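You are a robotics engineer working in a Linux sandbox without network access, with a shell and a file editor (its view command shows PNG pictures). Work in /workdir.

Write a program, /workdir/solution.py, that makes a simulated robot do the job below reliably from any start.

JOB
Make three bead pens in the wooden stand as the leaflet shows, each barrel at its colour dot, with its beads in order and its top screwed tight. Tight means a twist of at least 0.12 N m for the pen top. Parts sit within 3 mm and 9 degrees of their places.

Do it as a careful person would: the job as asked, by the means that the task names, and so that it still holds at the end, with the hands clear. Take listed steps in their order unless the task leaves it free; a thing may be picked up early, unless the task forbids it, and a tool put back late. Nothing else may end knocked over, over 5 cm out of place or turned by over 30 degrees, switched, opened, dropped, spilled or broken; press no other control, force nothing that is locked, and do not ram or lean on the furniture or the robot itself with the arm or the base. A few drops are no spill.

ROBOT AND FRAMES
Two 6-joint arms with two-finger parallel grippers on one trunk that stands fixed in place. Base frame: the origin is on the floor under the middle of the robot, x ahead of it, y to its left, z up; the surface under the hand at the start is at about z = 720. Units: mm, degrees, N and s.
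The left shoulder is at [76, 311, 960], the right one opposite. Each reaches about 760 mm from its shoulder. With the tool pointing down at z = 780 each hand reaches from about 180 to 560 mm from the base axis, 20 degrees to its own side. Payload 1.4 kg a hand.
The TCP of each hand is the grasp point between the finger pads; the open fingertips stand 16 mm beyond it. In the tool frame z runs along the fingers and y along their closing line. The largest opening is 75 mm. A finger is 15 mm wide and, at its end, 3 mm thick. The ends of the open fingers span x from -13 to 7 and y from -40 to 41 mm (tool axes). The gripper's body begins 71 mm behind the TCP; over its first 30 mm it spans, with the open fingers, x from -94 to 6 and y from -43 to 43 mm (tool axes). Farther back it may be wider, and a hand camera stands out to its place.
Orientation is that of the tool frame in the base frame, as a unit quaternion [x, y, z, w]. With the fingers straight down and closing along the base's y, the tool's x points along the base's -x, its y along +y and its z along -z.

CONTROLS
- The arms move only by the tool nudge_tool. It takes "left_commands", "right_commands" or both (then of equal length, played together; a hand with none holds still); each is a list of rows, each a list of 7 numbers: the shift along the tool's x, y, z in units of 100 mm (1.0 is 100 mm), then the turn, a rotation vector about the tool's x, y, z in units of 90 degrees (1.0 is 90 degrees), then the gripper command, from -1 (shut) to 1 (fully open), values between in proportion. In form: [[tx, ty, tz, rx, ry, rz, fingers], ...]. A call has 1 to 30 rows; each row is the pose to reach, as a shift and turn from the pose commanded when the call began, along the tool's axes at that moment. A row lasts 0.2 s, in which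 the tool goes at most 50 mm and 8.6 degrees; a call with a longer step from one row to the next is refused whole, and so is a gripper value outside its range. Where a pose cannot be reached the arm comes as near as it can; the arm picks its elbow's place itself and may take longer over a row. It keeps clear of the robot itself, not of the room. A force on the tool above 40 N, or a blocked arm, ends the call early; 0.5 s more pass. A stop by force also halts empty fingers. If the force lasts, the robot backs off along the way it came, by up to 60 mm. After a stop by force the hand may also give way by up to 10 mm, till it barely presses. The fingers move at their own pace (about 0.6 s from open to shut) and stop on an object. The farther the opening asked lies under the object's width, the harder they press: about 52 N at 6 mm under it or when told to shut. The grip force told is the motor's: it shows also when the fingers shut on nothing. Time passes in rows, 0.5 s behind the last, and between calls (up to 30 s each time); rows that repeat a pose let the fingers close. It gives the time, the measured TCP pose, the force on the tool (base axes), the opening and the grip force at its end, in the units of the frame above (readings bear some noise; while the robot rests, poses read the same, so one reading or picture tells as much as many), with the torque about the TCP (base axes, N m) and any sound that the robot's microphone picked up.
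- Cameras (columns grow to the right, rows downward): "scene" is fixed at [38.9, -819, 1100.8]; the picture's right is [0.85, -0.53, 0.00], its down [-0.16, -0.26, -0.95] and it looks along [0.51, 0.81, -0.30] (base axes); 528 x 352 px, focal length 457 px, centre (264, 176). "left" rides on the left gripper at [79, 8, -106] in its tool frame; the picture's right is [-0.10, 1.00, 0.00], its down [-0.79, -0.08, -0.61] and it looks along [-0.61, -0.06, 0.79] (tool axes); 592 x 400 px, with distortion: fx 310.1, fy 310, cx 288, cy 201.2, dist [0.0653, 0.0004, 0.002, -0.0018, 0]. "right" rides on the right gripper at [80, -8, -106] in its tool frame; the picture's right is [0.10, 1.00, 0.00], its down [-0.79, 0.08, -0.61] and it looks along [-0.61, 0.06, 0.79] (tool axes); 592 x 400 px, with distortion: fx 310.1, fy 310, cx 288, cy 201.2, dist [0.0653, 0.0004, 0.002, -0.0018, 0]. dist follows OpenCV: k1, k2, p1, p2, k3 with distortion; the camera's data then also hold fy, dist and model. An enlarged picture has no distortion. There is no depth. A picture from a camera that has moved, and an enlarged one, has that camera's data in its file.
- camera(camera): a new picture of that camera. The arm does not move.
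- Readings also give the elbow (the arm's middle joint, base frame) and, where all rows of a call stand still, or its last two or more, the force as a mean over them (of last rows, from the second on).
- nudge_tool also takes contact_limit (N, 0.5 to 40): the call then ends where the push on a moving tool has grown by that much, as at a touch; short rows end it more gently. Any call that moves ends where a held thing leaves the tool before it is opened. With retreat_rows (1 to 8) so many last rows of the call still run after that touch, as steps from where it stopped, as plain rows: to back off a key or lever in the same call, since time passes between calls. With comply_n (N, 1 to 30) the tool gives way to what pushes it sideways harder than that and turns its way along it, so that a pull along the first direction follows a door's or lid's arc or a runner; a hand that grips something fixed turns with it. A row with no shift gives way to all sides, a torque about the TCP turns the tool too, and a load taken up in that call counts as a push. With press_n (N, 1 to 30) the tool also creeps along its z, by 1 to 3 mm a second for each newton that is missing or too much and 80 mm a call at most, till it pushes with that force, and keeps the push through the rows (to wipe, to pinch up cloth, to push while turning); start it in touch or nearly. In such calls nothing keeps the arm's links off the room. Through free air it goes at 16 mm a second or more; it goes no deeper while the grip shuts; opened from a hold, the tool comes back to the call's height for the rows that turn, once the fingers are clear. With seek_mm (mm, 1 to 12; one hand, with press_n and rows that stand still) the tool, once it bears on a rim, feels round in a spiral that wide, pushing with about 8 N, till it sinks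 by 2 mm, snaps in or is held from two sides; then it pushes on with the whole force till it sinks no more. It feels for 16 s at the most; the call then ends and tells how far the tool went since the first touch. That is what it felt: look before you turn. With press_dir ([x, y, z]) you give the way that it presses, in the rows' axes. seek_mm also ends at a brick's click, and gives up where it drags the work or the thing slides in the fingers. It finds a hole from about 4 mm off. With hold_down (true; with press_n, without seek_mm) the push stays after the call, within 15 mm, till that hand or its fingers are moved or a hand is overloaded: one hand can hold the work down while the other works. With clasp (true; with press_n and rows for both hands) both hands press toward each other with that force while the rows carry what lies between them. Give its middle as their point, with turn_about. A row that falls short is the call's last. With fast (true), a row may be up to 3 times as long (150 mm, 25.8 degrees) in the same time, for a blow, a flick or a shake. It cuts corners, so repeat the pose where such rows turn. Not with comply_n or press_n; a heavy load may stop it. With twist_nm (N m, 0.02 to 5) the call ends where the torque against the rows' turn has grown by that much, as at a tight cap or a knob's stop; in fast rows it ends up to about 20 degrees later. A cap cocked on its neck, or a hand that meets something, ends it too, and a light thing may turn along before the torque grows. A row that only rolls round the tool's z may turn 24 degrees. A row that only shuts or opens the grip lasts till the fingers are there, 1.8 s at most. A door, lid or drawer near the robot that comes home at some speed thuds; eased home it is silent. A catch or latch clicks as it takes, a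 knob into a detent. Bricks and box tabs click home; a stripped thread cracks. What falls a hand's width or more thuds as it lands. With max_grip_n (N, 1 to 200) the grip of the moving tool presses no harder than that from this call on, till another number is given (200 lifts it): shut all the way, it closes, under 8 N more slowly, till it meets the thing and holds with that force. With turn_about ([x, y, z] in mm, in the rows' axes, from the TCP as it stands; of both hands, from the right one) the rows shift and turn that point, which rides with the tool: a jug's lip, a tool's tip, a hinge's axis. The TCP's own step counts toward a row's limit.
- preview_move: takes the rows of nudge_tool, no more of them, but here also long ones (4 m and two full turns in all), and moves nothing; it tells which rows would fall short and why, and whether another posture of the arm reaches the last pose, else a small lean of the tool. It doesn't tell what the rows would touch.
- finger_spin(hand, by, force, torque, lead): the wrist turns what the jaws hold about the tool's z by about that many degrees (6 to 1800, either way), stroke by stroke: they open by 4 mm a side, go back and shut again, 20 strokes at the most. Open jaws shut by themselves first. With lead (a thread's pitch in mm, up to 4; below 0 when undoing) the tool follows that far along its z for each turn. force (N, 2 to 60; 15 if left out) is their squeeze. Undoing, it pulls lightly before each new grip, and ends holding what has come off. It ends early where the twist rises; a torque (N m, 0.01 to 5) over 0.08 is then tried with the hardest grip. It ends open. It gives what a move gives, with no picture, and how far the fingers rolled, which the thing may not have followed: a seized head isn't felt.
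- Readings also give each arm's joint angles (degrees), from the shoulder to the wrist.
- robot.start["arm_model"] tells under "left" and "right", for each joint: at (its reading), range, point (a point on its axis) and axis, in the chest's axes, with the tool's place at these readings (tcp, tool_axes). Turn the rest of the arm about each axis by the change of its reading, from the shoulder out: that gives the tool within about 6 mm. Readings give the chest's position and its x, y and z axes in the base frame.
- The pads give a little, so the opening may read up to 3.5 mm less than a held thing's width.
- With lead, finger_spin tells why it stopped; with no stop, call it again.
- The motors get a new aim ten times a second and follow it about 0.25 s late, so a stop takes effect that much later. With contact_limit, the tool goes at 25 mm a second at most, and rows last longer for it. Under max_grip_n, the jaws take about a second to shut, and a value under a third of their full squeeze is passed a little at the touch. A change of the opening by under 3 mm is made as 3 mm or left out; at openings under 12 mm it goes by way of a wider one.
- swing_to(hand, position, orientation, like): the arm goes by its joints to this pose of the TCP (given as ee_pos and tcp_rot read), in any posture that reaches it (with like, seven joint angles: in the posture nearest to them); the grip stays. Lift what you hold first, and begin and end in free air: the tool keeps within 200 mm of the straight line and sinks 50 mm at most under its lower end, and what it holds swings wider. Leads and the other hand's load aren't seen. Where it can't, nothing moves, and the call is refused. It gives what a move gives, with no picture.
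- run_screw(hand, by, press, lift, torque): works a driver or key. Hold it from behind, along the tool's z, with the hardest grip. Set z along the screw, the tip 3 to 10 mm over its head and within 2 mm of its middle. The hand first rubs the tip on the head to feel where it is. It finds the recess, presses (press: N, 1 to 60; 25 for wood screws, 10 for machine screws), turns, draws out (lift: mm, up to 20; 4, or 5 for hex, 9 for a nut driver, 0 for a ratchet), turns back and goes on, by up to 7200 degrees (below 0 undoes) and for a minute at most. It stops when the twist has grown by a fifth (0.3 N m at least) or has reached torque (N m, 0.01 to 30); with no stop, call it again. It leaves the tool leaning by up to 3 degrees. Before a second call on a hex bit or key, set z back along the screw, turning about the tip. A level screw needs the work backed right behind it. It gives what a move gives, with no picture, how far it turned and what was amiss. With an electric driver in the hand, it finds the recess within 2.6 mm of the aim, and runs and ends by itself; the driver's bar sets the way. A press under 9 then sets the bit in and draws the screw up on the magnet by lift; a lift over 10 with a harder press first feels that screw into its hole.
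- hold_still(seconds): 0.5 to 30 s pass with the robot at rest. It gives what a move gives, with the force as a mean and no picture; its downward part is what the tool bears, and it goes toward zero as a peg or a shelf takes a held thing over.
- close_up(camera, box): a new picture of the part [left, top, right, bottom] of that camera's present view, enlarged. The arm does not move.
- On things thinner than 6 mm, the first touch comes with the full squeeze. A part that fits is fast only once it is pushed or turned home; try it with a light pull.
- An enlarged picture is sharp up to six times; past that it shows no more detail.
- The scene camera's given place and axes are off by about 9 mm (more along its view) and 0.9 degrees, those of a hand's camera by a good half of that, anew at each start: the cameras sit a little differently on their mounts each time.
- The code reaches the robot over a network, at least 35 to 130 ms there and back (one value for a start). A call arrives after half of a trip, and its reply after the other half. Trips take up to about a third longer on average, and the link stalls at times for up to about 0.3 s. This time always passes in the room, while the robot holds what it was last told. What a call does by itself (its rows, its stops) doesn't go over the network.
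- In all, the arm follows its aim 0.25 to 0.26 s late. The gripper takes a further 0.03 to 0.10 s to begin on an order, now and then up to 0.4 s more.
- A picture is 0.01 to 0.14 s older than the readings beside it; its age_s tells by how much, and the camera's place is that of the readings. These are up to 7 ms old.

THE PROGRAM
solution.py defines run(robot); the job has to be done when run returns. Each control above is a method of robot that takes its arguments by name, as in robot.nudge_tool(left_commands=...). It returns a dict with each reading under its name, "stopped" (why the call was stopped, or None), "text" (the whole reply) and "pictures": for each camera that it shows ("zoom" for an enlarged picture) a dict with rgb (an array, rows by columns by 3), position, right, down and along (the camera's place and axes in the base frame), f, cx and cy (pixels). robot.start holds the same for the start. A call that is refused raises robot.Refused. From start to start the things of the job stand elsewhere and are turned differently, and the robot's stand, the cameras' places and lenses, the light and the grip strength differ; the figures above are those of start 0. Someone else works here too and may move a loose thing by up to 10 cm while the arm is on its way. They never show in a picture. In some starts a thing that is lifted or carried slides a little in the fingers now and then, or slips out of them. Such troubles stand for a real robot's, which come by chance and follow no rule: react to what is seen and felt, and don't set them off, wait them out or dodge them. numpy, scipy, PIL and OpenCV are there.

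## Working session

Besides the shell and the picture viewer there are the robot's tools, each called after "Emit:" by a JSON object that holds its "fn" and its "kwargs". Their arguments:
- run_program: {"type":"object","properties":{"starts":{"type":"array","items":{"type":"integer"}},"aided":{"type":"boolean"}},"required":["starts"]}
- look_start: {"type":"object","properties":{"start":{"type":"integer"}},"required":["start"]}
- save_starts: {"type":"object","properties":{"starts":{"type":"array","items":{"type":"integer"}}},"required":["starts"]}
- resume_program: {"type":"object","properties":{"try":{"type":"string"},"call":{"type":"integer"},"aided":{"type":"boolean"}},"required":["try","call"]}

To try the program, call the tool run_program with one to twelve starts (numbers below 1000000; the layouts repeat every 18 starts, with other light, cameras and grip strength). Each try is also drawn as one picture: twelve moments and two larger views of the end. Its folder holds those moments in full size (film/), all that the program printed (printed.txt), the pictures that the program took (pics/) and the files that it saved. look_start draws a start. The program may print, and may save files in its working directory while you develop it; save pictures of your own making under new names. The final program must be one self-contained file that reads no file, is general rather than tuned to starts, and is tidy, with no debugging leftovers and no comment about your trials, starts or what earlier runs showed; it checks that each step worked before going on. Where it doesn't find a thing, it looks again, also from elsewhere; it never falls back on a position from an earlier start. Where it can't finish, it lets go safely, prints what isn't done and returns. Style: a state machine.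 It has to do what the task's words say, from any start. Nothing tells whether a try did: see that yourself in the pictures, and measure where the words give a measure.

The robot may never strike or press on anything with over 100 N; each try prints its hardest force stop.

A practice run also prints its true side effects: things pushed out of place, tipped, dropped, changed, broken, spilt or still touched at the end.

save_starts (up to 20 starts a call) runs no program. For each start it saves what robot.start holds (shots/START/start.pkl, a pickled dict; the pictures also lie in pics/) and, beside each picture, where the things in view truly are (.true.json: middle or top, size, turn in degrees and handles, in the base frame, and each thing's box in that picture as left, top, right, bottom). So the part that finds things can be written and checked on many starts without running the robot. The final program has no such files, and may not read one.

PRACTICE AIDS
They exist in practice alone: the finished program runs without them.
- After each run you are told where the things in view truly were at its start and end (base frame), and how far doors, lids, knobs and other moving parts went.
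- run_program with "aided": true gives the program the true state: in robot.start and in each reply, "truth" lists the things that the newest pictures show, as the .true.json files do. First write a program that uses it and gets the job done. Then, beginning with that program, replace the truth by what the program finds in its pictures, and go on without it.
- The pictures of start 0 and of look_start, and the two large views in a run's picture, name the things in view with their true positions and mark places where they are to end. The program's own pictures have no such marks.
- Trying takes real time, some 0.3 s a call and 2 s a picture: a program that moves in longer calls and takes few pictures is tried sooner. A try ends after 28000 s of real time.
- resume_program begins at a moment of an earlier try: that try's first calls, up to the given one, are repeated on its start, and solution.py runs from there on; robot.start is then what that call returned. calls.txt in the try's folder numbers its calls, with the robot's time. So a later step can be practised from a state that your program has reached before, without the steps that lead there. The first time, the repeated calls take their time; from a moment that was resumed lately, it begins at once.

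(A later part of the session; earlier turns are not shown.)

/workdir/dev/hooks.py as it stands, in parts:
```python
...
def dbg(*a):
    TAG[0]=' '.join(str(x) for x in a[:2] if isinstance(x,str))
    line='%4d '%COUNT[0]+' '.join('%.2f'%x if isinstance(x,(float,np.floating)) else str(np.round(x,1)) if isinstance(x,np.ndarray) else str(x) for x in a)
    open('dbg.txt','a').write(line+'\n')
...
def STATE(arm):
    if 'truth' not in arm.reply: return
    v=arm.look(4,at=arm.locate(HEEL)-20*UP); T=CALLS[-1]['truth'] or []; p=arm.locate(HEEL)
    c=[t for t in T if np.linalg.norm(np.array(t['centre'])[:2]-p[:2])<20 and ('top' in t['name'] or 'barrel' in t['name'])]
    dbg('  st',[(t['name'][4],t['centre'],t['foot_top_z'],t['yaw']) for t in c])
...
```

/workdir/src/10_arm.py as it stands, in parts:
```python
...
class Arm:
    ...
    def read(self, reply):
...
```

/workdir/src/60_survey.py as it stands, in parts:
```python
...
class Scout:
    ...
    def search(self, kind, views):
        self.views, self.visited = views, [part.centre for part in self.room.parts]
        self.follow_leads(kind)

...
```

```bash
cd /workdir; cat src/70_work.py
```

```text
# ---------------------------------------------------------------- the steps of the work

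@dataclass
class Held:
    """A part in a hand, with its middle (a barrel: its foot) and its axis in the tool's frame."""
    arm: Arm
    part: Part
    grip: Grip
    centre: np.ndarray
    axis: np.ndarray
    width: float
    tries: int = 0

    def __post_init__(self):
        self.taken_at = self.centre

    @property
    def shifted(self):
        return np.linalg.norm(self.centre - self.taken_at) > 3.5

    @property
    def bore(self):
        """Where the bore of a bead or top begins."""
        return self.centre - self.part.shape.height / 2 * self.axis

    @property
    def skin(self):
        """Points that span a bead or top and the ends of the fingers on it."""
        return np.vstack([self.centre + self.part.shape.hull() @ frame(self.axis).T, *finger_ends(self.width)])

    @property
    def load(self):
        """Balls (x, y, z, radius) that fill the part."""
        if not self.part.barrel:
            return [np.r_[self.centre, 9]]
        return [np.r_[self.centre + length * self.axis, 5] for length in range(5, 140, 10)]

    @property
    def lost(self):
        return self.arm.width < self.width - 4

    @property
    def upright_tilt(self):
        """The tool's tilt at which the part stands upright."""
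        return np.degrees(np.arctan2(-self.axis[0], -self.axis[2]))

    def lowest(self, tilt):
        """The point under the part's middle that is level with whatever reaches lowest at a tilt."""
        up = attitude(0, tilt)[2]
        return self.centre + up * ((self.skin - self.centre) @ up).min()


@dataclass
class Sight:
    """A rod's tip as the watching hand sees it, and by how much that hand sees the other off its readings."""
    tip: np.ndarray
    offset: np.ndarray
    known: bool = False

    @property
    def target(self):
        """The tip for the hand that holds the part."""
        return self.tip - self.offset


class Worker(Scout):
    """Takes parts and builds the pens."""

    def __init__(self, robot):
        super().__init__(robot)
        self.watcher = None

    # ---- taking a bead or a top

    def reach_for(self, part, grip):
        """Opens the hand over a part and looks at it from there."""
        grip.arm.opening = jaws_for(part.shape)
        self.travel(grip.arm, grip.p + 45 * UP, grip.yaw, grip.tilt)
        return grip.arm.look(3.5, at=part.centre)

    def straddle(self, part, grip):
        """Sets the open fingers down on both sides of a part; gives its middle in the tool's frame."""
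        arm = grip.arm
        goal = pinch_poses(self.room, part, np.array([grip.yaw]), np.array([grip.tilt]))[0][0]
        wanted = grip.rot.T @ (part.centre - goal)
        corner = HEEL - [TIP_WIDTH * (grip.tilt < 0), 0, 0]
        landing = goal + grip.rot @ corner
        arm.go((goal + 20 * UP, grip.yaw, grip.tilt), pace=12)
        arm.hover(landing - 2.5 * UP, grip.rot, corner, 8, 1.2)
        landed = landing
        for attempt in range(4):
            arm.touch_down(corner, min(landing[2], landed[2]))
            landed = arm.locate(corner)
            centre = part.centre + np.clip(landed[2] - landing[2] - 0.8, -7, 3) * UP
            view = arm.look(4, at=centre)
            patch = Patch(view, centre, detail=6.0)
            shift, score, _ = fit_outline(patch, centre, part.shape, 5, part.axis)
            dbg('low', part.kind, score, shift, centre[2] - part.centre[2])
            if score < 0.35:
                break
            p, rot = arm.pose()
            point = rot.T @ (meeting(view.planes(patch.pixel(shift)), centre, (5, 5, 0.6)) - p)
            miss = rot @ (point - wanted) * [1, 1, 0]
            dbg('  miss', turn(UP, -grip.yaw) @ miss)
            ahead, leeway = miss @ level(grip.yaw), 0.25 * attempt
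            if -2.5 - leeway < ahead < (1.5 if part.shape is FLAT else 2.5) + leeway and np.linalg.norm(miss) < 3.5:
                return point * [1, 0, 1]
            arm.dip(-5, corner)
            arm.hover(landed + miss, grip.rot, corner, 3, 1.0, 1.5)
        arm.shift(45 * UP)
        raise Trouble("the %s part did not come between the fingers" % part.kind)

    def take(self, part, grip):
        arm = grip.arm
        centre = self.straddle(part, grip)
        arm.grip(0, max_grip_n=22)
        held = Held(arm, part, grip, centre, arm.pose()[1].T @ part.axis, arm.width)
        dbg('grip', arm.width, arm.squeeze)
        if abs(arm.width - part.shape.width + 1) > 3.5:
            self.let_go(arm, part.shape)
            raise Trouble("the fingers did not close on the %s part" % part.kind)
        self.held = held
        self.room.parts.remove(part)
        arm.shift(10 * UP, pace=4)
        arm.shift(35 * UP)
        self.check_hold()

    def check_hold(self):
        if self.held.lost:
            raise Trouble("the %s part slipped out" % self.held.part.kind)

    def let_go(self, arm, shape):
        arm.grip(jaws_for(shape))
        arm.shift(12 * UP, pace=5)
        arm.shift(35 * UP)

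    def set_down(self, pen):
        """Puts the held bead or top on a free spot of the mat; gives where its middle should be."""
        held, arm, shape = self.held, self.held.arm, self.held.part.shape
        (spot, yaw), tilt = free_spot(self.room, held, pen), held.grip.last_tilt
        rot = attitude(yaw, tilt)
        lowest = held.lowest(tilt)
        dbg('set down', spot, yaw, tilt, rot @ held.axis, lowest - held.centre)
        self.park(self.room.other(arm))
        self.travel(arm, spot + 40 * UP - rot @ lowest, yaw, tilt)
        self.check_hold()
        arm.go((spot + 12 * UP - rot @ lowest, yaw, tilt), pace=8)
        arm.touch_down(lowest, spot[2])
        centre = arm.locate(held.centre) * [1, 1, 0] + (spot[2] + shape.height / 2) * UP
        dbg('  down', arm.locate(lowest) - spot, arm.force, arm.width)
        self.held = None
        self.let_go(arm, shape)
        return centre

    # ---- barrels

    def take_barrel(self, barrel, grip):
        arm = grip.arm
        arm.opening = 32
        self.travel(arm, grip.p + 15 * UP - 40 * level(grip.yaw), grip.yaw, grip.tilt)
        view = arm.look(3, at=barrel.mark.at - 10 * UP)
        seen = barrel_near(view, barrel.kind, barrel.mark.at, 14)
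        if not seen:
            self.room.barrels.remove(barrel)
            raise Trouble("the %s barrel is not where it was" % barrel.kind)
        self.calibration.add(seen, barrel.mark, 0.3)
        self.calibration.solve(2)
        view.place()
        neck = meeting(view.planes(seen.pixel), barrel.mark.at)
        goal = neck - BARREL_GRIP * UP
        arm.go((goal, grip.yaw, grip.tilt), pace=8)
        arm.settle(goal, grip.rot, across=1.0, along=2.0)
        arm.grip(0, max_grip_n=200)
        dbg('barrel', barrel.kind, arm.side, grip.yaw, grip.tilt, arm.pose()[0] - goal, arm.width, arm.squeeze)
        if not 6 < arm.width < 11:
            arm.grip(32)
            arm.shift(15 * UP - 40 * level(grip.yaw))
            raise Trouble("the fingers did not close on the %s barrel" % barrel.kind)
        p, rot = arm.pose()
        foot = neck - (BARREL_LENGTH - COLLAR) * UP
        self.held = Held(arm, barrel, grip, rot.T @ (foot - p), rot.T @ UP, arm.width)
        self.room.barrels.remove(barrel)
        arm.shift(50 * UP, pace=6)
        self.check_hold()

    def measure_barrel(self, pen):
        """Finds where the held barrel is, as against its socket, and how it leans."""
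        held, arm, mouth = self.held, self.held.arm, pen.socket.at
        p, rot = arm.pose()
        axis = rot @ held.axis
        end = p + rot @ held.centre + NIB * axis
        views = arm.look(2, at=end + 10 * UP), self.room.other(arm).look(3, at=end - 8 * UP)
        own, side = seen = [barrel_near(view, pen.colour, end, 16, axis, np.arange(-20, 21.0)) for view in views]
        patch = Patch(views[1], mouth, (26, 26))
        place, depth = hole_in(patch, mouth, SOCKET_RADIUS, 12)
        dbg('  foot', place, depth, [s and round(s.score, 2) for s in seen])
        if not all(seen) or depth < 0.4:
            raise Trouble("the %s barrel is not to be seen over its socket" % pen.colour)
        end = meeting(views[0].planes(own.pixel)[:1] + moved(views[1].planes(side.pixel), mouth - patch.room(place)), end)
        axis = unit(meeting([(unit(np.cross(one.view.ray(one.pixel), one.axis)), 0 * UP) for one in seen], axis))
        dbg('  in hand', rot.T @ (end - NIB * axis - p) - held.centre, axis * 57, 'off', end - NIB * axis - mouth)
        held.centre, held.axis = rot.T @ (end - NIB * axis - p), rot.T @ axis
        return Seen("socket", views[1], patch.pixel(place), mouth, depth)

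    def seat(self, pen, swing):
        """Lets the held barrel down into its socket."""
        held, arm, mouth, yaw = self.held, self.held.arm, pen.socket.at, self.held.grip.last_yaw
        rot = attitude(yaw, held.upright_tilt)
        self.travel(arm, mouth + 25 * UP - rot @ held.centre, yaw, held.upright_tilt)
        self.check_hold()
        self.watch(arm, mouth + 20 * UP, yaw, pen, swing)
        for _ in range(3):
            for _ in range(2):
                socket = self.measure_barrel(pen)
                arm.hover(mouth, attitude(yaw, held.upright_tilt), held.centre, 6, 1.0)
                self.check_hold()
            sunk = arm.sink(arm.locate(held.centre)[2] - mouth[2] + 26, held.centre, patience=2)
            depth = mouth[2] - arm.locate(held.centre)[2]
            dbg(' sunk', sunk, depth, arm.force)
            self.check_hold()
            if depth > NIB + 2:
                break
            arm.dip(-depth - 16, held.centre)
        else:
            raise Trouble("the %s barrel does not go into its socket" % pen.colour)
        self.leave_barrel()
        self.calibration.add(socket, pen.socket, 0.4)
        self.calibration.solve(2)

    def put_back(self):
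        """Lets the held barrel down into the rack where it stood."""
        held, arm, yaw = self.held, self.held.arm, self.held.grip.yaw
        rot, mouth = attitude(yaw, held.upright_tilt), held.part.mark.at * [1, 1, 0] + RACK_TOP_Z * UP
        self.park(self.room.other(arm))
        self.travel(arm, mouth + 25 * UP - rot @ held.centre, yaw, held.upright_tilt)
        arm.hover(mouth, rot, held.centre, 6, 1.0)
        arm.sink(26, held.centre)
        self.leave_barrel()
        self.room.barrels.append(held.part)

    def leave_barrel(self):
        arm, self.held = self.held.arm, None
        arm.grip(16)
        arm.grip(30)
        arm.shift(-35 * level(arm.yaw))

    # ---- threading

    def watch(self, arm, target, yaw, pen, swing):
        """Brings the other hand's camera to look at a point of a pen, swung round from an arm's heading."""
        self.watcher = self.room.other(arm)
        if not self.face(self.watcher, target, yaw + swing * arm.sign, 48, 250, ignore=[pen], sway=(30, 18, 70)):
            raise Trouble("no place to watch the %s pen from" % pen.colour)

    def rod_planes(self, pen, view, tip, cover, reach):
        """The planes in which a view shows a rod's tip; the points of cover span what may hide it."""
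        drops = np.arange(0, 40, 0.5)
        clear = beyond(rim(view.project(cover)), view.project(tip - drops[:, None] * UP)) / view.scale(tip)
        covered = drops[clear < 1.5].max(initial=0)
        bare = pen.tip[2] - pen.filled(pen.layers)[2]
        planes = []
        if bare - covered < 10:
            centre = pen.filled(pen.layers - 1) + tip - pen.tip
            patch = Patch(view, centre, (24, 30), 5.0)
            shift, score = fit_pair(patch, [hull + tip - pen.tip for hull in pen.hulls(pen.layers - 1)], reach)
            dbg('  bead below', score, shift)
            if score > 0.42:
                tip, reach = tip + patch.room(shift) - centre, 2
                planes = view.planes(view.project(tip))
        if bare - covered > 3.5:
            seen = rod_near(view, tip - covered * UP, min(bare - covered - 1, 22), reach, end=not covered)
            dbg('  rod', view.arm.side, seen and seen.score, covered, seen and planes and np.array([n @ (view.at + view.ray(seen.pixel) * np.linalg.norm(tip - view.at) - a) for n, a in planes]))
            if seen:
                planes[:1 if covered else 2] = view.planes(seen.pixel)[:1 if covered else 2]
        return planes

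    def find_held(self, own, side):
        """Finds the held part by its own hand's picture and one from the side; gives the offset between them."""
        held, arm, shape = self.held, self.held.arm, self.held.part.shape
        p, rot = arm.pose()
        centre, axis = p + rot @ held.taken_at, rot @ held.axis
        patch = Patch(own, centre, detail=6.0)
        shift, score, _ = fit_outline(patch, centre, shape, 7, axis)
        centre = meeting(own.planes(patch.pixel(shift)), centre, (2, 2, 2))
        held.centre = rot.T @ (centre - p)
        if score < 0.42:
            raise Trouble("the %s part has turned in the fingers" % held.part.kind)
        patch = Patch(side, centre, (34, 34), 5.0)
        found, fingers, cover = fingers_near(patch, p, rot, arm.width, rim(patch.flat(centre + shape.hull())))
        if fingers < 0.4:
            raise Trouble("the %s hand is not to be seen from the side" % arm.side)
        ray = unit(centre - own.at)
        slide = DEPTH_DOUBT * patch.flat(centre + ray)
        weight = np.linalg.inv(np.outer(slide, slide) + 0.6 ** 2 * np.eye(2))
        shift, arc = arc_near(patch, patch.room(found), shape, axis, cover, weight)
        dbg('  held own %.2f fingers %.2f' % (score, fingers), found, 'arc %.2f' % arc, shift, 'depth %.1f' % (DEPTH_DOUBT * slide @ weight @ shift))
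        if arc > 0.9:
            centre, found = centre + DEPTH_DOUBT * (slide @ weight @ shift) * ray, found + shift
        held.centre = rot.T @ (centre - p)
        return patch.room(found) - patch.room(patch.flat(centre))

    def measure(self, pen, sight):
        """Finds the held part and the rod's tip in both hands' pictures; gives the way from the tip to the bore."""
        held, arm = self.held, self.held.arm
        middle = (arm.locate(held.centre) + sight.target - 6 * UP) / 2
        own, side = arm.look(3.2, at=middle), self.watcher.look(3.8, at=middle + sight.offset + 3 * UP)
        sight.offset = self.find_held(own, side)
        p, rot = arm.pose()
        cover, reach = p + held.skin @ rot.T, 4 if sight.known else 11
        across = self.rod_planes(pen, side, sight.tip, cover + sight.offset + (not sight.known) * 10 * UP, reach)
        if across:
            sight.tip = meeting(across, sight.tip)
        along = moved(self.rod_planes(pen, own, sight.target, cover, reach), sight.offset)
        if along:
            sight.tip = meeting(across + along[:1], sight.tip)
        dbg('  measure', sight.offset, 'hold', held.centre - held.taken_at, 'tip', sight.tip - pen.tip, 'rel', arm.locate(held.bore) - sight.target, 'res', np.array([normal @ (sight.tip - at) for normal, at in along[1:]]))
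        RES[:] = [normal @ (sight.tip - at) for normal, at in along[1:]]
        agreed = all(abs(normal @ (sight.tip - at)) < 3 for normal, at in along)
        if not sight.known and not (across and along and agreed):
            raise Trouble("the rod of the %s pen is not to be seen" % pen.colour)
        sight.known = True
        return arm.locate(held.bore) - sight.target

    def line_up(self, pen, rot, sight):
        """Brings the held part's bore over a rod's tip."""
        held, arm = self.held, self.held.arm
        for attempt in range(6):
            out = self.measure(pen, sight)
            miss = np.linalg.norm(out + (out[2] + 0.5) * arm.arc(held.bore))
            if 1.0 < out[2] < 8 and miss < 0.5 + 0.2 * attempt:
                return
            ok = arm.hover(sight.target - 0.5 * UP, rot, held.bore, 5.5, 0.45, 1.5)
            dbg('  hover', ok, 'was %.1f' % miss)
            self.check_hold()
        raise Trouble("the %s part does not come over the rod of the %s pen" % (held.part.kind, pen.colour))

    def thread(self, pen, swing):
        """Puts the held bead or top on a pen's rod, and lets go once the rod is seen to be in it."""
        held, arm, shape, tilt = self.held, self.held.arm, self.held.part.shape, self.held.upright_tilt
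        depth, enough = (5.5, 1.5) if shape is CAP else (11.0, 6.0)
        yaw = threading_yaws(self.room, arm, pen, [tilt])[tilt][0]
        rot, sight = attitude(yaw, tilt), Sight(pen.tip, np.zeros(3))
        self.travel(arm, pen.tip + 30 * UP - rot @ held.bore, yaw, tilt)
        self.check_hold()
        arm.hover(pen.tip, rot, held.bore, 13, 3.0, 3.0)
        self.watch(arm, pen.tip, yaw, pen, swing)
        self.line_up(pen, rot, sight)
        ok = arm.sink(arm.locate(held.bore)[2] - sight.target[2] + depth, held.bore, patience=2)
        dbg(' sunk', ok, arm.force)
        self.check_hold()
        out = self.measure(pen, sight)
        if np.hypot(*out[:2]) > 3.0 or out[2] > -enough:
            raise Trouble("the %s part does not go on the %s pen" % (held.part.kind, pen.colour))
        arm.grip(jaws_for(shape) + 2)
        self.held = None
        arm.shift(30 * UP - 15 * level(yaw))

    @staticmethod
    def shows_layer(view, pen, layer):
        """Whether a view shows the part of a layer in its place; the barrel is layer -1."""
        if layer < 0:
            return barrel_near(view, pen.colour, pen.neck, 11) is not None
        shape, colour = KINDS[LEAFLET[pen.colour][layer]]
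        patch = Patch(view, pen.middle(layer), (24, 36), 5.0)
        place, _ = fit_pair(patch, pen.hulls(layer), 11)
        shift, score, _ = fit_outline(patch, patch.room(place), shape, 1.5)
        gap = colour_gap(body_colour(patch, place + shift, 0.4 * shape.width), colour)
        dbg('check', LEAFLET[pen.colour][layer], score, place, 'gap', gap)
        return score > 0.38 and gap < 0.45

    def has_layer(self, pen, layer, watcher=None):
        """Looks for the part of a layer on its pen: with a camera that is watching, and then from elsewhere."""
        middle = pen.filled(max(layer, 0))
        if watcher and self.shows_layer(watcher.look(3.5, at=middle), pen, layer):
            return True
        for swing, arm in itertools.product((-40, 10), self.arms):
            self.park(self.room.other(arm))
            if self.face(arm, middle, self.azimuth(arm, middle) + swing * arm.sign, 45, 220, ignore=[pen]):
                if self.shows_layer(arm.look(3.5, at=middle), pen, layer):
                    return True
        return False

    # ---- screwing

    def hold_barrel(self, pen, stance, deeper):
        """Grips a pen's barrel between the stand and its first bead."""
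        arm, rot = stance.holder, attitude(stance.yaw, HOLD_TILT)
        arm.opening = 30
        self.travel(arm, pen.waist + 6 * UP - 24 * level(stance.yaw) - rot @ HOLD_POINT, stance.yaw, HOLD_TILT)
        view = arm.look(3, at=pen.neck - 10 * UP)
        neck = barrel_near(view, pen.colour, pen.neck, 14)
        if not neck:
            raise Trouble("the %s barrel is not to be seen" % pen.colour)
        waist = meeting(view.planes(neck.pixel), pen.neck, (4, 4, 4)) + pen.waist - pen.neck + deeper * level(stance.yaw)
        arm.go((waist + 4 * UP - rot @ HOLD_POINT, stance.yaw, HOLD_TILT), pace=5)
        ok = arm.settle(waist, rot, HOLD_POINT, across=0.8, along=1.2)
        arm.grip(0, max_grip_n=200)
        dbg('holder', 'waist', waist - pen.waist, ok, arm.locate(HOLD_POINT) - waist, arm.width, arm.squeeze, arm.force)
        if not 7.5 < arm.width < 10.5:
            raise Trouble("the fingers did not close on the %s barrel" % pen.colour)

    def find_top(self, pen, stance):
        """Where the top's middle is, as seen from both ends of the turning hand's stroke."""
        arm, planes, above = stance.turner, [], pen.crown + 22 * UP
        arm.opening = TURN_OPENING
        start = above - attitude(stance.last, stance.tilt) @ stance.point
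        self.travel(arm, start, stance.last, stance.tilt, hands_gap=0)
        arm.wary = True
        for yaw in np.linspace(stance.last, stance.first, 3):
            arm.pivot(above, stance.point, yaw, stance.tilt)
            view = arm.look(3.5, at=pen.crown)
            patch = Patch(view, pen.crown, (24, 24), 5.0)
            shift, score, _ = fit_outline(patch, pen.crown, CAP, 11)
            dbg('  top', score, shift)
            if score > 0.48:
                planes += view.planes(patch.pixel(shift))
        if len(planes) < 4:
            raise Trouble("the top of the %s pen is not to be seen" % pen.colour)
        centre = meeting(planes, pen.crown, (4, 4, 2))
        dbg('  centre', centre - pen.crown, [round(n @ (centre - at), 1) for n, at in planes])
        return centre

    def stroke(self, stance, centre, bias, opening):
        """Turns the hand round a top and back; gives the turn, and the twist and opening at its end."""
        arm = stance.turner
        arm.settle(centre, attitude(stance.first, stance.tilt), stance.point, across=2.0, along=1.8, tries=6)
        start = arm.yaw
        was = arm.locate(stance.point) - centre
        stance.last = arm.pivot(centre, stance.point, stance.last, stance.tilt, opening=opening, max_grip_n=200)
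        result = wrap(start - arm.yaw), arm.twist(centre), arm.width
        dbg('stroke', was, arm.locate(stance.point) - centre, '%.0f M %.2f w %.1f' % result, arm.force, stance.first, stance.last, [l[:80] for l in arm.reply['text'].split('\n') if not l.startswith(('left','right','chest','time'))])
        STATE(arm)
        stance.first = arm.pivot(centre + bias, stance.point, stance.first, stance.tilt, opening=TURN_OPENING)
        bias += 0.5 * np.clip(centre - arm.locate(stance.point), -3, 3)
        if stance.first - stance.last < 18:
            raise Trouble("the %s hand has no room to turn" % arm.side)
        return result

    def tighten(self, pen, stance):
        """Turns a top stroke by stroke, until it has long taken more than the twist asked for."""
        arm, bias = stance.turner, np.zeros(3)
        centre = self.find_top(pen, stance)
        arm.hover(centre, attitude(stance.first, stance.tilt), stance.point, 0, 1.2, 1.5)
        idle = np.mean([self.stroke(stance, centre, bias, TURN_OPENING)[1] for _ in range(2)])
        limit, firm, misses = max(MOST_TURN, pen.turned + 500), [], 0
        while len(firm) < 3 or sum(firm) < FIRM_TURN:
            if pen.turned > limit:
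                raise Trouble("the top of the %s pen does not get tight" % pen.colour)
            turned, twist, width = self.stroke(stance, centre, bias, 0)
            if abs(width - CAP.width + 1) > 2:
                misses += 1
                if misses > 2:
                    raise Trouble("the fingers did not close on the top of the %s pen" % pen.colour)
                continue
            pen.turned += max(turned - 4, 5)
            firm = firm + [turned] if twist - idle > TIGHT else firm[1:]
            if SHORT and pen.turned > SHORT: break
        pen.tight = True

    def leave_pen(self, stance):
        """Takes both hands off a pen."""
        turner, holder = stance.turner, stance.holder
        if turner.wary:
            turner.grip(TURN_OPENING)
            turner.shift(40 * UP)
            turner.wary = False
        holder.grip(24)
        holder.shift(6 * UP - 30 * level(holder.yaw), pace=6)
        for arm in (turner, holder):
            self.park(arm)
```

```bash
cd /workdir; grep -n "STATE screw\|TROUBLE\|stance\|merit\|holder\|centre\|  top" runs/039_start72/dbg.txt | tail -80
```

```text
442: 826 TROUBLE the top part did not come between the fingers
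535: 970 TROUBLE the top part did not come between the fingers
573:1021 STATE screw pink None 1497.80
574:1021 merit 3.44
575:1021 stance left -100.00 40.00 90.00 0.00
576:1028 holder waist [-0.1 -3.  -3. ] True [1.1 0.3 1.3] 9.10 52.00 [0.1 0.3 1.7]
577:1034   top 0.80 [-0.8 -2.7]
578:1038   top 0.78 [-1.2 -2.1]
579:1042   top 0.67 [-0.1 -2.3]
580:1042   centre [-0.3  1.  -2.8] [np.float64(-0.2), np.float64(0.1), np.float64(0.3), np.float64(-0.2), np.float64(-0.2), np.float64(0.2)]
629:1247 TROUBLE the fingers did not close on the top of the pink pen
639:1265 STATE screw pink None 1869.20
640:1265 merit 3.44
641:1265 stance left -100.00 40.00 90.00 0.00
642:1276 holder waist [ 2.4 -6.7 -2.7] True [-0.7  0.1  0.4] 9.10 51.90 [-0.7  0.7 -0.3]
643:1282   top 0.80 [ 1.7 -2. ]
644:1286   top 0.79 [ 2.4 -3.7]
645:1290   top 0.73 [ 2.1 -4.9]
646:1290   centre [ 2.2 -1.7 -3.9] [np.float64(0.1), np.float64(-0.7), np.float64(0.4), np.float64(0.3), np.float64(-0.1), np.float64(0.5)]
659:1370 TROUBLE the fingers did not close on the top of the pink pen
669:1388 STATE screw pink None 2047.80
670:1388 merit 3.44
671:1388 stance left -100.00 55.00 70.00 10.00
672:1398 holder waist [ 2.6 -1.4 -2.2] True [ 0.2 -0.3  0.5] 9.10 51.40 [-0.6  0.9  0.5]
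673:1404   top 0.74 [-4.7 -1.9]
674:1408   top 0.77 [-2.5 -1.8]
675:1412   top 0.76 [-0.1 -3.1]
676:1412   centre [ 1.4  5.1 -3.1] [np.float64(0.2), np.float64(-0.7), np.float64(-0.0), np.float64(-0.5), np.float64(0.1), np.float64(1.2)]
703:1510 TROUBLE the fingers did not close on the top of the pink pen
713:1528 STATE screw pink None 2244.30
714:1528 merit 3.44
715:1528 stance left -100.00 55.00 70.00 10.00
716:1535 holder waist [ 2.4 -3.7 -3.2] True [-0.2  0.1 -1. ] 9.10 51.90 [ 3.1  0.4 -1.1]
717:1541   top 0.75 [ 3.2 -2.9]
718:1545   top 0.74 [ 1.8 -2.9]
719:1549   top 0.75 [ 0.1 -4.5]
720:1549   centre [-0.9 -3.5 -2.9] [np.float64(0.0), np.float64(-0.3), np.float64(0.1), np.float64(-0.5), np.float64(-0.0), np.float64(0.8)]
743:1621 TROUBLE the top of the pink pen does not get tight
753:1639 STATE screw pink None 2417.80
754:1639 merit 3.44
755:1639 stance left -90.00 45.00 80.00 20.00
756:1655 holder waist [ 3.  -6.3 -3.2] True [-0.1  0.2  0.1] 8.90 52.20 [ 0.   0.6 -0.8]
757:1661   top 0.80 [ 4.4 -2.8]
758:1665   top 0.80 [ 3.3 -4.6]
759:1669   top 0.76 [ 1.9 -5.9]
760:1669   centre [ 1.4 -4.3 -3.7] [np.float64(0.1), np.float64(-0.8), np.float64(0.3), np.float64(0.1), np.float64(-0.1), np.float64(0.8)]
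781:1748 TROUBLE the fingers did not close on the top of the pink pen
791:1766 STATE screw pink None 2604.40
792:1766 merit 3.44
793:1766 stance left -90.00 45.00 80.00 20.00
794:1774 holder waist [ 1.9 -1.  -2.4] True [ 0.1 -0.1 -0.1] 9.10 52.30 [2.3 1.3 1.6]
795:1780   top 0.80 [-3.1 -2.7]
796:1784   top 0.73 [-2.1 -4.4]
797:1788   top 0.78 [-0.6 -3.5]
798:1788   centre [-0.4  3.  -4.6] [np.float64(0.2), np.float64(-1.2), np.float64(0.1), np.float64(1.0), np.float64(-0.0), np.float64(0.3)]
814:1847 STATE screw teal None 2724.30
815:1847 merit 7.11
816:1847 stance left -30.00 20.00 80.00 10.00
817:1858 holder waist [ 2.  -1.6 -1.7] True [-0.1 -0.1  0.6] 9.10 52.70 [ 0.6 -0.5  0.2]
818:1863   top 0.73 [-2.6 -1.7]
819:1867   top 0.77 [-2.7 -1.2]
820:1871   top 0.67 [-1.4 -0.2]
821:1871   centre [-1.3  2.3 -2.1] [np.float64(0.0), np.float64(-0.3), np.float64(0.2), np.float64(0.2), np.float64(-0.1), np.float64(0.1)]
895:2174 STATE screw purple None 3183.50
896:2174 merit 4.04
897:2174 stance left 10.00 10.00 50.00 -30.00
898:2184 holder waist [ 2.9 -2.8 -2. ] True [-0.2  0.4 -0.3] 9.10 52.40 [ 0.9 -1.3  1.1]
899:2189   top 0.58 [-5.   2.1]
900:2193   top 0.72 [-2.2  4.2]
901:2197   top 0.67 [2.6 4.1]
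902:2197   centre [ 5.2  3.5 -0.5] [np.float64(-0.2), np.float64(0.0), np.float64(0.4), np.float64(0.0), np.float64(-0.3), np.float64(-0.1)]
```

```bash
cd /workdir; awk '/STATE screw/{f=1} f' runs/039_start72/dbg.txt | cut -c1-200 | head -70
```

```text
1021 STATE screw pink None 1497.80
1021 merit 3.44
1021 stance left -100.00 40.00 90.00 0.00
1028 holder waist [-0.1 -3.  -3. ] True [1.1 0.3 1.3] 9.10 52.00 [0.1 0.3 1.7]
1034   top 0.80 [-0.8 -2.7]
1038   top 0.78 [-1.2 -2.1]
1042   top 0.67 [-0.1 -2.3]
1042   centre [-0.3  1.  -2.8] [np.float64(-0.2), np.float64(0.1), np.float64(0.3), np.float64(-0.2), np.float64(-0.2), np.float64(0.2)]
1048 stroke [ 0.8  0.5 -0.5] [ 0.6 -0.7 -0.9] 90 M 0.09 w 21.3 [-4.4 -5.3 -1.1] 90.00 0.00 []
1050   st [('b', [514.0, 20.0, 802.0], [732.0, 872.0], -66.0), ('t', [513.0, 20.0, 874.0], [868.0, 881.0], 172.0)]
1054 stroke [-0.9  0.4 -0.1] [ 1.  -0.2 -0.8] 90 M 0.04 w 21.3 [-3.3 -4.1  0.2] 90.00 0.00 []
1056   st [('b', [514.0, 20.0, 802.0], [732.0, 872.0], -66.0), ('t', [513.0, 20.0, 874.0], [868.0, 881.0], 172.0)]
1060 stroke [-0.2 -0.1 -1.2] [ 1.5  1.  -0.3] 90 M 0.13 w 11.2 [-4.9 -4.6 -0.4] 90.00 0.00 []
1062   st [('b', [514.0, 20.0, 802.0], [732.0, 872.0], -66.0), ('t', [513.0, 20.0, 874.0], [868.0, 881.0], 81.0)]
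1068 stroke [-0.  -0.6  0.3] [0.7 0.7 0.5] 90 M 0.12 w 11.2 [-4.1 -4.2  0.1] 90.00 0.00 []
1070   st [('b', [514.0, 20.0, 802.0], [732.0, 872.0], -66.0), ('t', [513.0, 20.0, 874.0], [867.0, 881.0], -9.0)]
1076 stroke [ 0.4 -0.6  1.3] [1.1 0.8 1.2] 90 M 0.10 w 11.0 [-4.5 -4.3  0.1] 90.00 0.00 []
1078   st [('b', [514.0, 20.0, 802.0], [732.0, 872.0], -66.0), ('t', [513.0, 20.0, 874.0], [867.0, 881.0], -100.0)]
1084 stroke [-0.2 -0.2 -0.4] [ 1.7  1.1 -0.3] 90 M 0.14 w 11.0 [-3.7 -5.3  0.5] 90.00 0.00 []
1086   st [('b', [514.0, 20.0, 802.0], [732.0, 872.0], -66.0), ('t', [514.0, 21.0, 874.0], [867.0, 881.0], 170.0)]
1102 stroke [-0.8 -0.  -0.9] [1.5 1.6 0.1] 90 M 0.06 w 11.0 [-3.8 -4.3  1. ] 90.00 0.00 []
1104   st [('b', [514.0, 20.0, 802.0], [732.0, 872.0], -66.0), ('t', [514.0, 21.0, 874.0], [867.0, 881.0], 79.0)]
1114 stroke [-1.1 -0.7 -1.8] [ 0.5  1.1 -2. ] 90 M 0.09 w 11.0 [-4.7 -4.4 -0.1] 90.00 0.00 []
1116   st [('b', [514.0, 20.0, 802.0], [732.0, 872.0], -66.0), ('t', [513.0, 21.0, 874.0], [867.0, 881.0], -11.0)]
1124 stroke [-0.5 -1.  -0.6] [ 0.2  0.9 -1.1] 90 M 0.08 w 11.0 [-4.2 -4.3 -0.2] 90.00 0.00 []
1126   st [('b', [514.0, 20.0, 802.0], [732.0, 872.0], -66.0), ('t', [514.0, 21.0, 874.0], [867.0, 880.0], -102.0)]
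1132 stroke [0.4 0.4 0.4] [1.8 0.7 0.6] 90 M 0.10 w 11.0 [-4.2 -4.5 -0.6] 90.00 0.00 []
1134   st [('b', [514.0, 20.0, 802.0], [732.0, 872.0], -66.0), ('t', [514.0, 20.0, 873.0], [867.0, 880.0], 169.0)]
1148 stroke [ 0.1 -0.4  1.4] [1.3 0.6 1.6] 90 M 0.07 w 11.0 [-4.  -3.8  0.2] 90.00 0.00 []
1150   st [('b', [514.0, 20.0, 802.0], [732.0, 872.0], -66.0), ('t', [514.0, 20.0, 873.0], [867.0, 880.0], 78.0)]
1156 stroke [-0.2 -0.3  0.6] [1.3 0.8 0.2] 90 M 0.06 w 11.0 [-3.1 -2.7  0.9] 90.00 0.00 []
1158   st [('b', [514.0, 20.0, 802.0], [732.0, 872.0], -66.0), ('t', [514.0, 20.0, 873.0], [866.0, 880.0], -12.0)]
1162 stroke [-1.6  1.1  0. ] [2.4 0.5 0.4] 90 M 0.10 w 11.0 [-4.1 -3.6 -0.3] 90.00 0.00 []
1164   st [('b', [514.0, 20.0, 802.0], [732.0, 872.0], -66.0), ('t', [513.0, 20.0, 873.0], [866.0, 880.0], -103.0)]
1168 stroke [0.4 0.4 0.2] [1.6 0.5 0.5] 90 M 0.06 w 11.0 [-4.4 -3.8  0.6] 90.00 0.00 []
1170   st [('b', [514.0, 20.0, 802.0], [732.0, 872.0], -66.0), ('t', [513.0, 20.0, 873.0], [866.0, 880.0], 166.0)]
1174 stroke [ 0.1 -0.6 -0.9] [ 1.3  0.4 -0.5] 90 M 0.07 w 11.0 [-4.2 -3.9  0.1] 90.00 0.00 []
1176   st [('b', [514.0, 20.0, 802.0], [732.0, 872.0], -66.0), ('t', [513.0, 20.0, 873.0], [866.0, 880.0], 75.0)]
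1184 stroke [ 1.4  0.7 -0.5] [ 2.3  0.5 -0.4] 90 M 0.07 w 11.0 [-4.5 -4.   0.5] 90.00 0.00 []
1186   st [('b', [514.0, 19.0, 802.0], [732.0, 872.0], -67.0), ('t', [513.0, 20.0, 873.0], [866.0, 880.0], -15.0)]
1190 stroke [0.1 0.5 0.1] [1.7 0.5 0.7] 90 M 0.08 w 11.0 [-4.8 -3.5 -0.3] 90.00 0.00 []
1192   st [('b', [514.0, 19.0, 802.0], [732.0, 872.0], -67.0), ('t', [513.0, 20.0, 873.0], [866.0, 879.0], -105.0)]
1196 stroke [ 1.  -0.6  0.7] [0.5 0.5 1.1] 89 M 0.18 w 11.0 [-3.7 -4.2 -0.6] 90.00 0.00 []
1198   st [('b', [514.0, 19.0, 802.0], [732.0, 872.0], -67.0), ('t', [513.0, 20.0, 873.0], [866.0, 879.0], 165.0)]
1202 stroke [-0.7  0.2 -0.4] [1.3 0.2 0.2] 90 M 0.21 w 11.0 [-4.2 -4.1  0.5] 90.00 0.00 []
1204   st [('b', [514.0, 19.0, 802.0], [732.0, 872.0], -67.0), ('t', [513.0, 20.0, 873.0], [866.0, 879.0], 80.0)]
1208 stroke [ 0.9 -0.4 -0.3] [ 2.7 -0.3  0.5] 90 M 0.23 w 10.8 [-4.4 -4.  -0.5] 90.00 0.00 []
1210   st [('b', [514.0, 19.0, 802.0], [732.0, 872.0], -68.0), ('t', [512.0, 19.0, 873.0], [866.0, 879.0], 40.0)]
1215 stroke [-0.2  1.3  0.8] [ 7.1 -0.8  4.5] 54 M -0.00 w 0.0 [-0.5 -0.1  0. ] 90.00 38.72 []
1217   st [('b', [513.0, 18.0, 802.0], [732.0, 872.0], -69.0), ('t', [512.0, 17.0, 872.0], [866.0, 879.0], 37.0)]
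1225 stroke [ 1.6 -0.6 -0.7] [ 3.  -0.   0.1] 51 M 0.13 w 10.6 [5.2 3.2 1.1] 90.00 38.72 []
1227   st [('b', [514.0, 18.0, 802.0], [732.0, 872.0], -70.0), ('t', [512.0, 16.0, 872.0], [865.0, 879.0], 21.0)]
1237 stroke [1.1 0.9 0.3] [ 6.  -0.8  3.7] 53 M 0.05 w 0.0 [3.  2.4 1.4] 90.00 38.72 []
1239   st [('b', [514.0, 17.0, 802.0], [732.0, 872.0], -69.0), ('t', [512.0, 14.0, 872.0], [865.0, 880.0], 22.0)]
1243 stroke [0.1 1.4 1.2] [4.1 2.7 3. ] 52 M 0.05 w 0.0 [4.9 4.2 1.3] 90.00 38.72 []
1245   st [('b', [513.0, 17.0, 802.0], [732.0, 872.0], -69.0), ('t', [512.0, 14.0, 872.0], [865.0, 880.0], 22.0)]
1247 TROUBLE the fingers did not close on the top of the pink pen
1247 STATE recover pink None 1828.20
1247 STATE leave pink None 1828.20
1255 STATE inspect pink None 1847.10
1261 pen moved pink [ 1.1 -0.3 -0. ]
1261 pen moved teal [-0.1  2.3 -0. ]
1261 pen moved purple [ 2.5  0.9 -0. ]
1265 check top 0.67 [-1.6 -1. ] gap 0.20
1265 STATE resume pink None 1869.20
1265 STATE choose pink None 1869.20
1265 STATE screw pink None 1869.20
1265 merit 3.44
1265 stance left -100.00 40.00 90.00 0.00
1276 holder waist [ 2.4 -6.7 -2.7] True [-0.7  0.1  0.4] 9.10 51.90 [-0.7  0.7 -0.3]
```

```bash
cd /workdir; cat > dev/sc.py <<'E'
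import re,sys,glob
for d in sorted(glob.glob('runs/%s'%sys.argv[1])):
    L=open(d+'/dbg.txt').read().split('\n'); out=None; last=None; lastb=None
    for i,l in enumerate(L):
        if ' STATE screw' in l:
            if out: print(out)
            out=d[-2:]+' '+l.split()[3]; last=None
        if ' stance ' in l and out: out+=' ['+' '.join(x.replace('.00','') for x in l.split()[2:])+']\n   '
        m=re.search(r'stroke \[(.*?)\] \[(.*?)\] (-?\d+) M (\S+) w (\S+)',l)
        if m and out:
            s=L[i+1]; t=re.search(r"\('t', \[.*?\], \[.*?\], (\S+?)\)",s); b=re.search(r"\('b', \[.*?\], \[.*?\], (\S+?)\)",s)
            y=float(t[1])-float(b[1]) if t and b else None
            dy='?' if y is None or last is None else '%d'%((last-y+40)%360-40)
            last=y
            w=float(m[5])
            out+=' %s/%s:%d%s'%(dy,m[3],round(100*float(m[4])),'' if 10.85<w<11.5 else '(w%.1f)'%w)
        if 'TROUBLE' in l and out: out+=' !!'+l[13:]; print(out); out=None
    if out: print(out)
E
python3 dev/sc.py '039_*'
```

```text
72 pink [left -100 40 90 0]
    ?/90:9(w21.3) 0/90:4(w21.3) 91/90:13 90/90:12 91/90:10 90/90:14 91/90:6 90/90:9 91/90:8 89/90:10 91/90:7 90/90:6 91/90:10 91/90:6 91/90:7 89/90:7 90/90:8 90/89:18 85/90:21 39/90:23(w10.8) 2/54:0(w0.0) 15/51:13(w10.6) 0/53:5(w0.0) 0/52:5(w0.0) !!the fingers did not close on the top of the pink pen
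72 pink [left -100 40 90 0]
    ?/90:9(w21.1) 0/90:7(w21.1) 3/89:19 2/91:3(w0.0) 0/70:5(w0.0) 0/67:3(w0.0) !!the fingers did not close on the top of the pink pen
72 pink [left -100 55 70 10]
    ?/60:8(w21.1) 0/60:7(w21.1) 1/59:14(w10.8) 4/59:14(w10.8) 8/60:23 0/41:-1(w0.0) 1/38:21(w10.8) 2/38:19(w10.8) 2/38:23(w10.8) 1/38:18(w10.8) -1/38:1(w0.0) 2/36:21(w10.8) -1/35:1(w0.0) !!the fingers did not close on the top of the pink pen
72 pink [left -100 55 70 10]
    ?/60:7(w21.1) 0/60:10(w21.1) 1/59:23 1/60:15 1/59:23 1/60:18 1/60:25 1/60:20 1/60:23 0/60:24 1/60:23 !!the top of the pink pen does not get tight
72 pink [left -90 45 80 20]
    ?/61:8(w21.1) 0/60:4(w21.1) 2/60:12(w10.8) 2/60:19(w10.8) 1/59:23(w10.6) 3/60:23(w10.8) 0/59:6(w0.0) 0/56:7(w0.0) 2/54:17(w10.8) 0/53:-6(w0.0) !!the fingers did not close on the top of the pink pen
72 pink [left -90 45 80 20]
    ?/60:5(w21.1) 0/60:5(w21.1) 1/59:27 1/59:20(w10.8) 1/59:22(w10.8) 1/60:19(w10.8)
72 teal [left -30 20 80 10]
    ?/70:5(w20.9) ?/71:7(w20.9) ?/70:11 ?/70:4 ?/70:10 ?/70:6 ?/70:8 ?/70:7 ?/70:5 ?/70:6 ?/71:5 ?/70:5 ?/70:9 ?/70:5 ?/70:7 ?/70:6 ?/70:4 ?/70:6 ?/70:8 ?/70:5 ?/70:9 ?/70:14 ?/70:22 ?/70:22 ?/70:16 ?/70:17(w10.8) ?/70:14(w10.8) ?/70:17(w10.8) ?/70:12 ?/70:16 ?/71:9(w10.4) ?/70:23 ?/70:18 ?/70:28(w10.8) ?/70:26(w10.8)
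72 purple [left 10 10 50 -30]
    ?/80:2(w20.9) ?/80:2(w20.9) ?/80:6 ?/80:3(w10.8) ?/80:2 ?/80:5 ?/80:4 ?/80:3 ?/80:3 ?/80:8(w10.8) ?/80:4 ?/80:4 ?/80:3 ?/80:5 ?/80:5(w10.8) ?/80:3 ?/80:6(w10.8) ?/80:3(w10.6) ?/80:7(w10.8) ?/79:11(w10.8) ?/79:18 ?/79:15(w10.8) ?/80:15(w10.8)
73 pink [right -10 5 50 -40]
    ?/89:7(w20.5) 0/89:4(w20.5) 90/89:4 89/89:8 90/89:6 89/89:8 90/89:7 90/89:3 90/90:6 90/90:9 90/90:5 91/89:8 90/90:10 90/90:6 90/89:7 90/90:8 90/90:10 89/89:12 89/89:23 86/88:27 22/89:18
73 teal [left -20 5 30 -60]
    ?/89:3(w21.1) ?/90:5(w21.1) ?/90:6 ?/89:7 ?/90:7 ?/90:4 ?/90:6 ?/90:5 ?/90:8 ?/90:7 ?/89:5 ?/90:6 ?/90:6 ?/89:5 ?/90:7(w10.8) ?/90:-1 ?/90:10 ?/89:14(w10.8) ?/88:27(w10.8) ?/89:18(w10.8) ?/88:23(w10.8)
73 purple [left -30 0 20 -70]
    ?/90:2(w20.8) ?/90:5(w20.8) ?/89:3 ?/90:7 ?/89:6 ?/90:6 ?/90:5 ?/90:3 ?/89:2 ?/90:5 ?/90:4 ?/89:10 ?/90:5 ?/90:4 ?/90:2 ?/89:7 ?/89:6 ?/89:14 ?/89:24(w10.8) ?/89:25 ?/88:31
76 pink [right 20 0 70 -20]
    ?/89:8(w20.5) ?/89:0(w20.5) ?/89:6 ?/89:8 ?/89:5 ?/89:3 ?/89:7(w10.8) ?/90:3 ?/89:0 ?/89:6 ?/90:3(w10.8) ?/89:4(w10.8) ?/90:1 ?/89:4(w10.8) ?/89:1 ?/90:4 ?/89:4 ?/89:10 ?/89:19 ?/88:26 ?/89:24
76 teal [right 10 5 60 -30]
    ?/90:8(w20.9) 0/90:4(w20.9) 89/89:4 90/90:5 90/89:5 90/90:8 90/90:2 89/89:6 89/90:8 89/90:5 89/90:4 90/89:9 89/89:5 90/89:8 89/90:3 88/89:6 89/89:10 88/89:17 73/89:24(w10.8) 43/89:23 3/89:20(w10.8)
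76 purple [right 80 30 -20 -110]
    ?/90:5(w20.9) -1/91:4(w20.9) 87/90:8 90/90:10(w10.8) 89/90:11 90/90:11(w10.8) 90/90:5(w10.8) 90/90:9(w10.8) 90/90:11(w10.8) 90/90:11(w10.8) 90/90:5 90/90:4(w10.8) 91/90:5(w10.8) 90/90:12(w10.8) 89/90:10 90/90:8(w10.8) 90/90:11(w10.8) 88/90:18(w10.8) 77/90:21(w10.8) 59/90:26(w10.8)
80 pink [left -80 45 80 20]
    ?/60:8(w21.5) ?/59:11(w21.5) ?/59:8 ?/59:11 ?/59:12 ?/59:11 ?/60:13(w10.7) ?/60:16 ?/60:7 ?/60:12 ?/60:10 ?/59:12 ?/60:11 ?/60:13 ?/60:11 ?/60:8 ?/60:13 ?/60:12 ?/60:9 ?/59:9 ?/60:10(w10.7) ?/60:9 ?/60:13(w10.7) ?/60:13(w10.7) ?/59:13 ?/59:14 ?/59:22 ?/59:26 ?/59:29(w10.7) ?/59:30(w10.7)
80 teal [right 30 0 60 -20]
    ?/79:5(w21.2) 0/79:5(w21.2) 80/79:8 79/80:3 80/79:8 78/79:4 80/79:3 80/80:5 78/79:3 80/79:4 78/80:3 80/79:3 80/80:4 80/79:2 78/80:8 80/80:2 80/80:7 80/80:5 78/79:8 79/79:13 72/79:24 39/78:30 12/79:25
80 purple [right 80 10 70 -20]
    ?/90:5(w20.9) ?/90:5(w20.9) ?/90:5 ?/90:9 ?/90:4 ?/90:10 ?/90:6 ?/90:3 ?/90:4 ?/89:5 ?/90:5 ?/90:5 ?/89:5 ?/90:3 ?/90:5 ?/90:2 ?/90:7 ?/89:14 ?/89:23 ?/89:21(w10.7) ?/89:12(w10.7) ?/90:12 ?/90:12 ?/89:22 ?/89:20(w10.7) ?/89:25
81 pink [right 0 10 -30 -100]
    ?/69:2(w21.4) ?/70:10(w21.4) ?/69:7 ?/70:3 ?/70:10 ?/70:10 ?/70:6 ?/70:4 ?/70:9 ?/69:6 ?/70:2 ?/69:6 ?/70:11 ?/70:5 ?/70:9 ?/70:6 ?/69:7 ?/70:8 ?/70:1 ?/70:3 ?/69:6 ?/69:8 ?/69:14 ?/69:22 ?/69:11 ?/69:20 ?/68:28 ?/69:23 ?/69:27
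81 teal [right 10 20 -30 -100]
    ?/70:5(w21.1) ?/70:6(w21.1) ?/71:8 ?/70:7 ?/70:6 ?/70:8 ?/70:3 ?/70:6 ?/70:9 ?/70:8 ?/70:8 ?/70:11 ?/70:9 ?/70:12 ?/70:11 ?/70:4 ?/70:13 ?/70:12 ?/70:5 ?/70:8 ?/70:7 ?/70:13 ?/69:19 ?/69:27 ?/69:24 ?/69:28(w10.6)
81 purple [right 10 25 -30 -80]
    ?/50:6(w20.8) 0/50:7(w20.8) 50/50:10 50/50:9 50/50:8 50/50:9 50/50:4 50/50:7 51/50:7 49/50:4 51/50:10 50/50:8 50/50:11 51/50:4 49/50:6 50/50:12 50/50:10 50/50:7 50/50:6 50/50:9 50/50:8 50/50:11 49/50:9 50/50:13 41/50:9 53/50:13 49/50:10 50/50:10 47/50:10 51/50:9 48/49:17 49/50:6 49/50:7 51/50:11 49/50:11 50/50:9 39/50:8 50/50:13 32/50:9 12/49:26 -1/49:28 0/49:28 0/50:25 1/50:25
83 pink [left -90 35 100 10]
    ?/90:9(w22.1) ?/90:7(w22.1) ?/90:9 ?/90:11 ?/90:6 ?/90:10 ?/90:8 ?/90:12 ?/90:11 ?/90:6 ?/90:9 ?/90:8 ?/90:13 ?/90:8 ?/90:7 ?/90:11 ?/90:9 ?/89:10 ?/89:25 ?/89:30 ?/89:24
86 pink [left -100 35 90 0]
    ?/90:5(w21.2) 0/90:6(w21.2) 90/89:11(w10.6) 89/89:11 90/90:9 90/90:9 90/90:8 89/90:11 90/90:5 90/90:11 89/90:10 89/90:13 90/90:10 91/90:11 91/90:8(w10.8) 90/90:5(w10.6) 89/90:11(w10.8) 87/90:11 87/89:23 75/89:27(w10.8) 22/89:28(w10.6)
86 teal [left 10 10 40 -20]
    ?/60:4(w20.7) ?/60:5(w20.7) ?/60:5 ?/60:4 ?/59:8 ?/60:7 ?/60:8 ?/60:5 ?/60:7 ?/60:4 ?/60:5 ?/59:4 ?/59:8 ?/60:3 ?/59:5 ?/60:1(w10.6) ?/60:5(w10.8) ?/59:8(w10.6) ?/59:10 ?/60:5 ?/60:6 ?/60:3 ?/59:9 ?/59:8 ?/59:13 ?/59:18 !!the right hand has no room to turn
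86 teal [left 10 10 40 -20]
    ?/60:8(w20.9) ?/59:8(w20.9) ?/58:28 ?/58:29 ?/59:23 ?/59:25(w10.6)
86 purple [left -10 5 20 -50]
    ?/21:3(w20.7) 1/19:1(w20.7) 18/18:6 19/19:4 18/18:8 19/19:6 19/18:6 18/17:8 18/18:7(w10.8) 15/16:3 20/19:7 19/19:7 19/19:3 18/18:5 19/18:4 19/18:5 18/18:3 ?/6:6 !!the right hand has no room to turn
86 purple [left -10 5 20 -50]
    ?/70:6(w21.1) ?/70:3(w21.1) ?/69:6 ?/69:5 ?/69:6 ?/70:8 ?/69:5 ?/69:5 ?/70:5 ?/70:5 ?/70:6 ?/70:3 ?/69:7 ?/70:3 ?/70:-1 ?/70:3 ?/70:5 ?/70:11 ?/69:21 ?/68:27(w10.8) ?/69:24(w10.6) ?/68:30
87 pink [left -80 60 60 20]
    ?/40:7(w21.6) ?/39:9(w21.6) ?/39:9 ?/39:10 ?/40:13 ?/40:6 ?/39:9 ?/39:8(w10.2) ?/39:11 ?/39:14 ?/40:12(w10.8) ?/40:16 ?/40:12(w10.8) ?/40:12 ?/39:10(w10.6) ?/40:14(w10.8) ?/39:13(w10.8) ?/40:12 ?/40:9(w10.8) ?/40:13 ?/40:10(w10.8) ?/40:8 ?/39:11 ?/40:13 ?/40:11 ?/40:14 ?/40:18 ?/39:11 ?/40:15 ?/40:11 ?/40:10 ?/40:11(w10.5) ?/40:11 ?/40:13(w10.8) ?/40:10(w10.8) ?/40:16 ?/40:15 ?/39:16 ?/39:20(w10.8) ?/25:2(w0.0) ?/21:7(w0.0) ?/23:5(w0.0) !!the fingers did not close on the top of the pink pen
87 pink [left -80 60 60 20]
    ?/39:10(w21.0) ?/40:12(w21.0) ?/39:19 ?/39:26 ?/40:16(w10.4) ?/39:23(w10.8) ?/39:24 ?/30:5(w0.0) ?/28:5(w0.0) ?/27:3(w0.0) !!the fingers did not close on the top of the pink pen
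87 pink [left -70 60 70 30]
    ?/40:5(w21.0) ?/40:5(w21.0) ?/39:25 ?/39:18(w10.4) ?/38:8(w0.0) ?/36:9(w0.0) ?/35:4(w0.0) !!the fingers did not close on the top of the pink pen
87 pink [left -70 60 70 30]
    ?/39:12(w21.0) ?/39:6(w21.0) ?/40:18(w10.1) ?/38:1(w0.0) ?/35:8(w0.0) ?/35:12(w0.0) !!the fingers did not close on the top of the pink pen
87 pink [left -60 60 70 40]
    ?/30:4(w21.0) ?/30:7(w21.0) ?/29:17 ?/29:15(w10.8) ?/29:19 ?/29:17 ?/26:0(w0.0) ?/23:-2(w0.0) ?/21:9(w0.0) !!the fingers did not close on the top of the pink pen
87 pink [left -90 60 60 20]
    ?/40:10(w21.0) ?/40:6(w21.0) ?/18:-2(w0.0) !!the right hand has no room to turn
87 pink [left -90 60 60 30]
    ?/30:7(w21.0) ?/30:7(w21.0) ?/29:24 ?/29:27 ?/29:30 ?/30:28 ?/30:29 ?/30:26 ?/30:22 ?/30:25
87 teal [right 30 35 0 -70]
    ?/70:10(w21.1) ?/70:9(w21.1) ?/70:15 ?/70:14 ?/70:8 ?/70:10 ?/70:12 ?/70:10 ?/70:12 ?/70:6 ?/70:12(w10.8) ?/70:11(w10.8) ?/70:10(w10.5) ?/70:12 ?/70:15 ?/70:14 ?/70:12(w10.8) ?/70:9 ?/70:11 ?/70:8(w10.1) ?/70:12(w10.8) ?/69:17(w10.8) ?/71:5(w0.0) ?/70:10(w0.0) ?/70:8(w0.0) !!the fingers did not close on the top of the teal pen
88 teal [left -30 30 100 10]
    ?/90:3(w20.6) ?/90:6(w20.6) ?/91:11 ?/90:10 ?/90:8(w10.8) ?/90:8 ?/90:8 ?/90:7 ?/90:10 ?/90:8 ?/90:6(w10.6) ?/90:7 ?/90:7 ?/90:10 ?/90:9(w10.6) ?/90:8(w10.6) ?/90:9 ?/89:17 ?/89:24 ?/89:29
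88 purple [left -40 30 100 30]
    ?/72:2(w20.9) ?/71:7(w20.9) ?/71:5 ?/70:8 ?/71:10 ?/71:9 ?/71:7 ?/71:3 ?/70:4 ?/70:3 ?/70:7 ?/71:7 ?/71:6 ?/70:9 ?/70:10 ?/70:8 ?/70:10 ?/70:8 ?/70:8 ?/70:3 ?/70:11 ?/70:14 ?/70:20 ?/70:25 ?/69:36 ?/70:30(w10.6)
```

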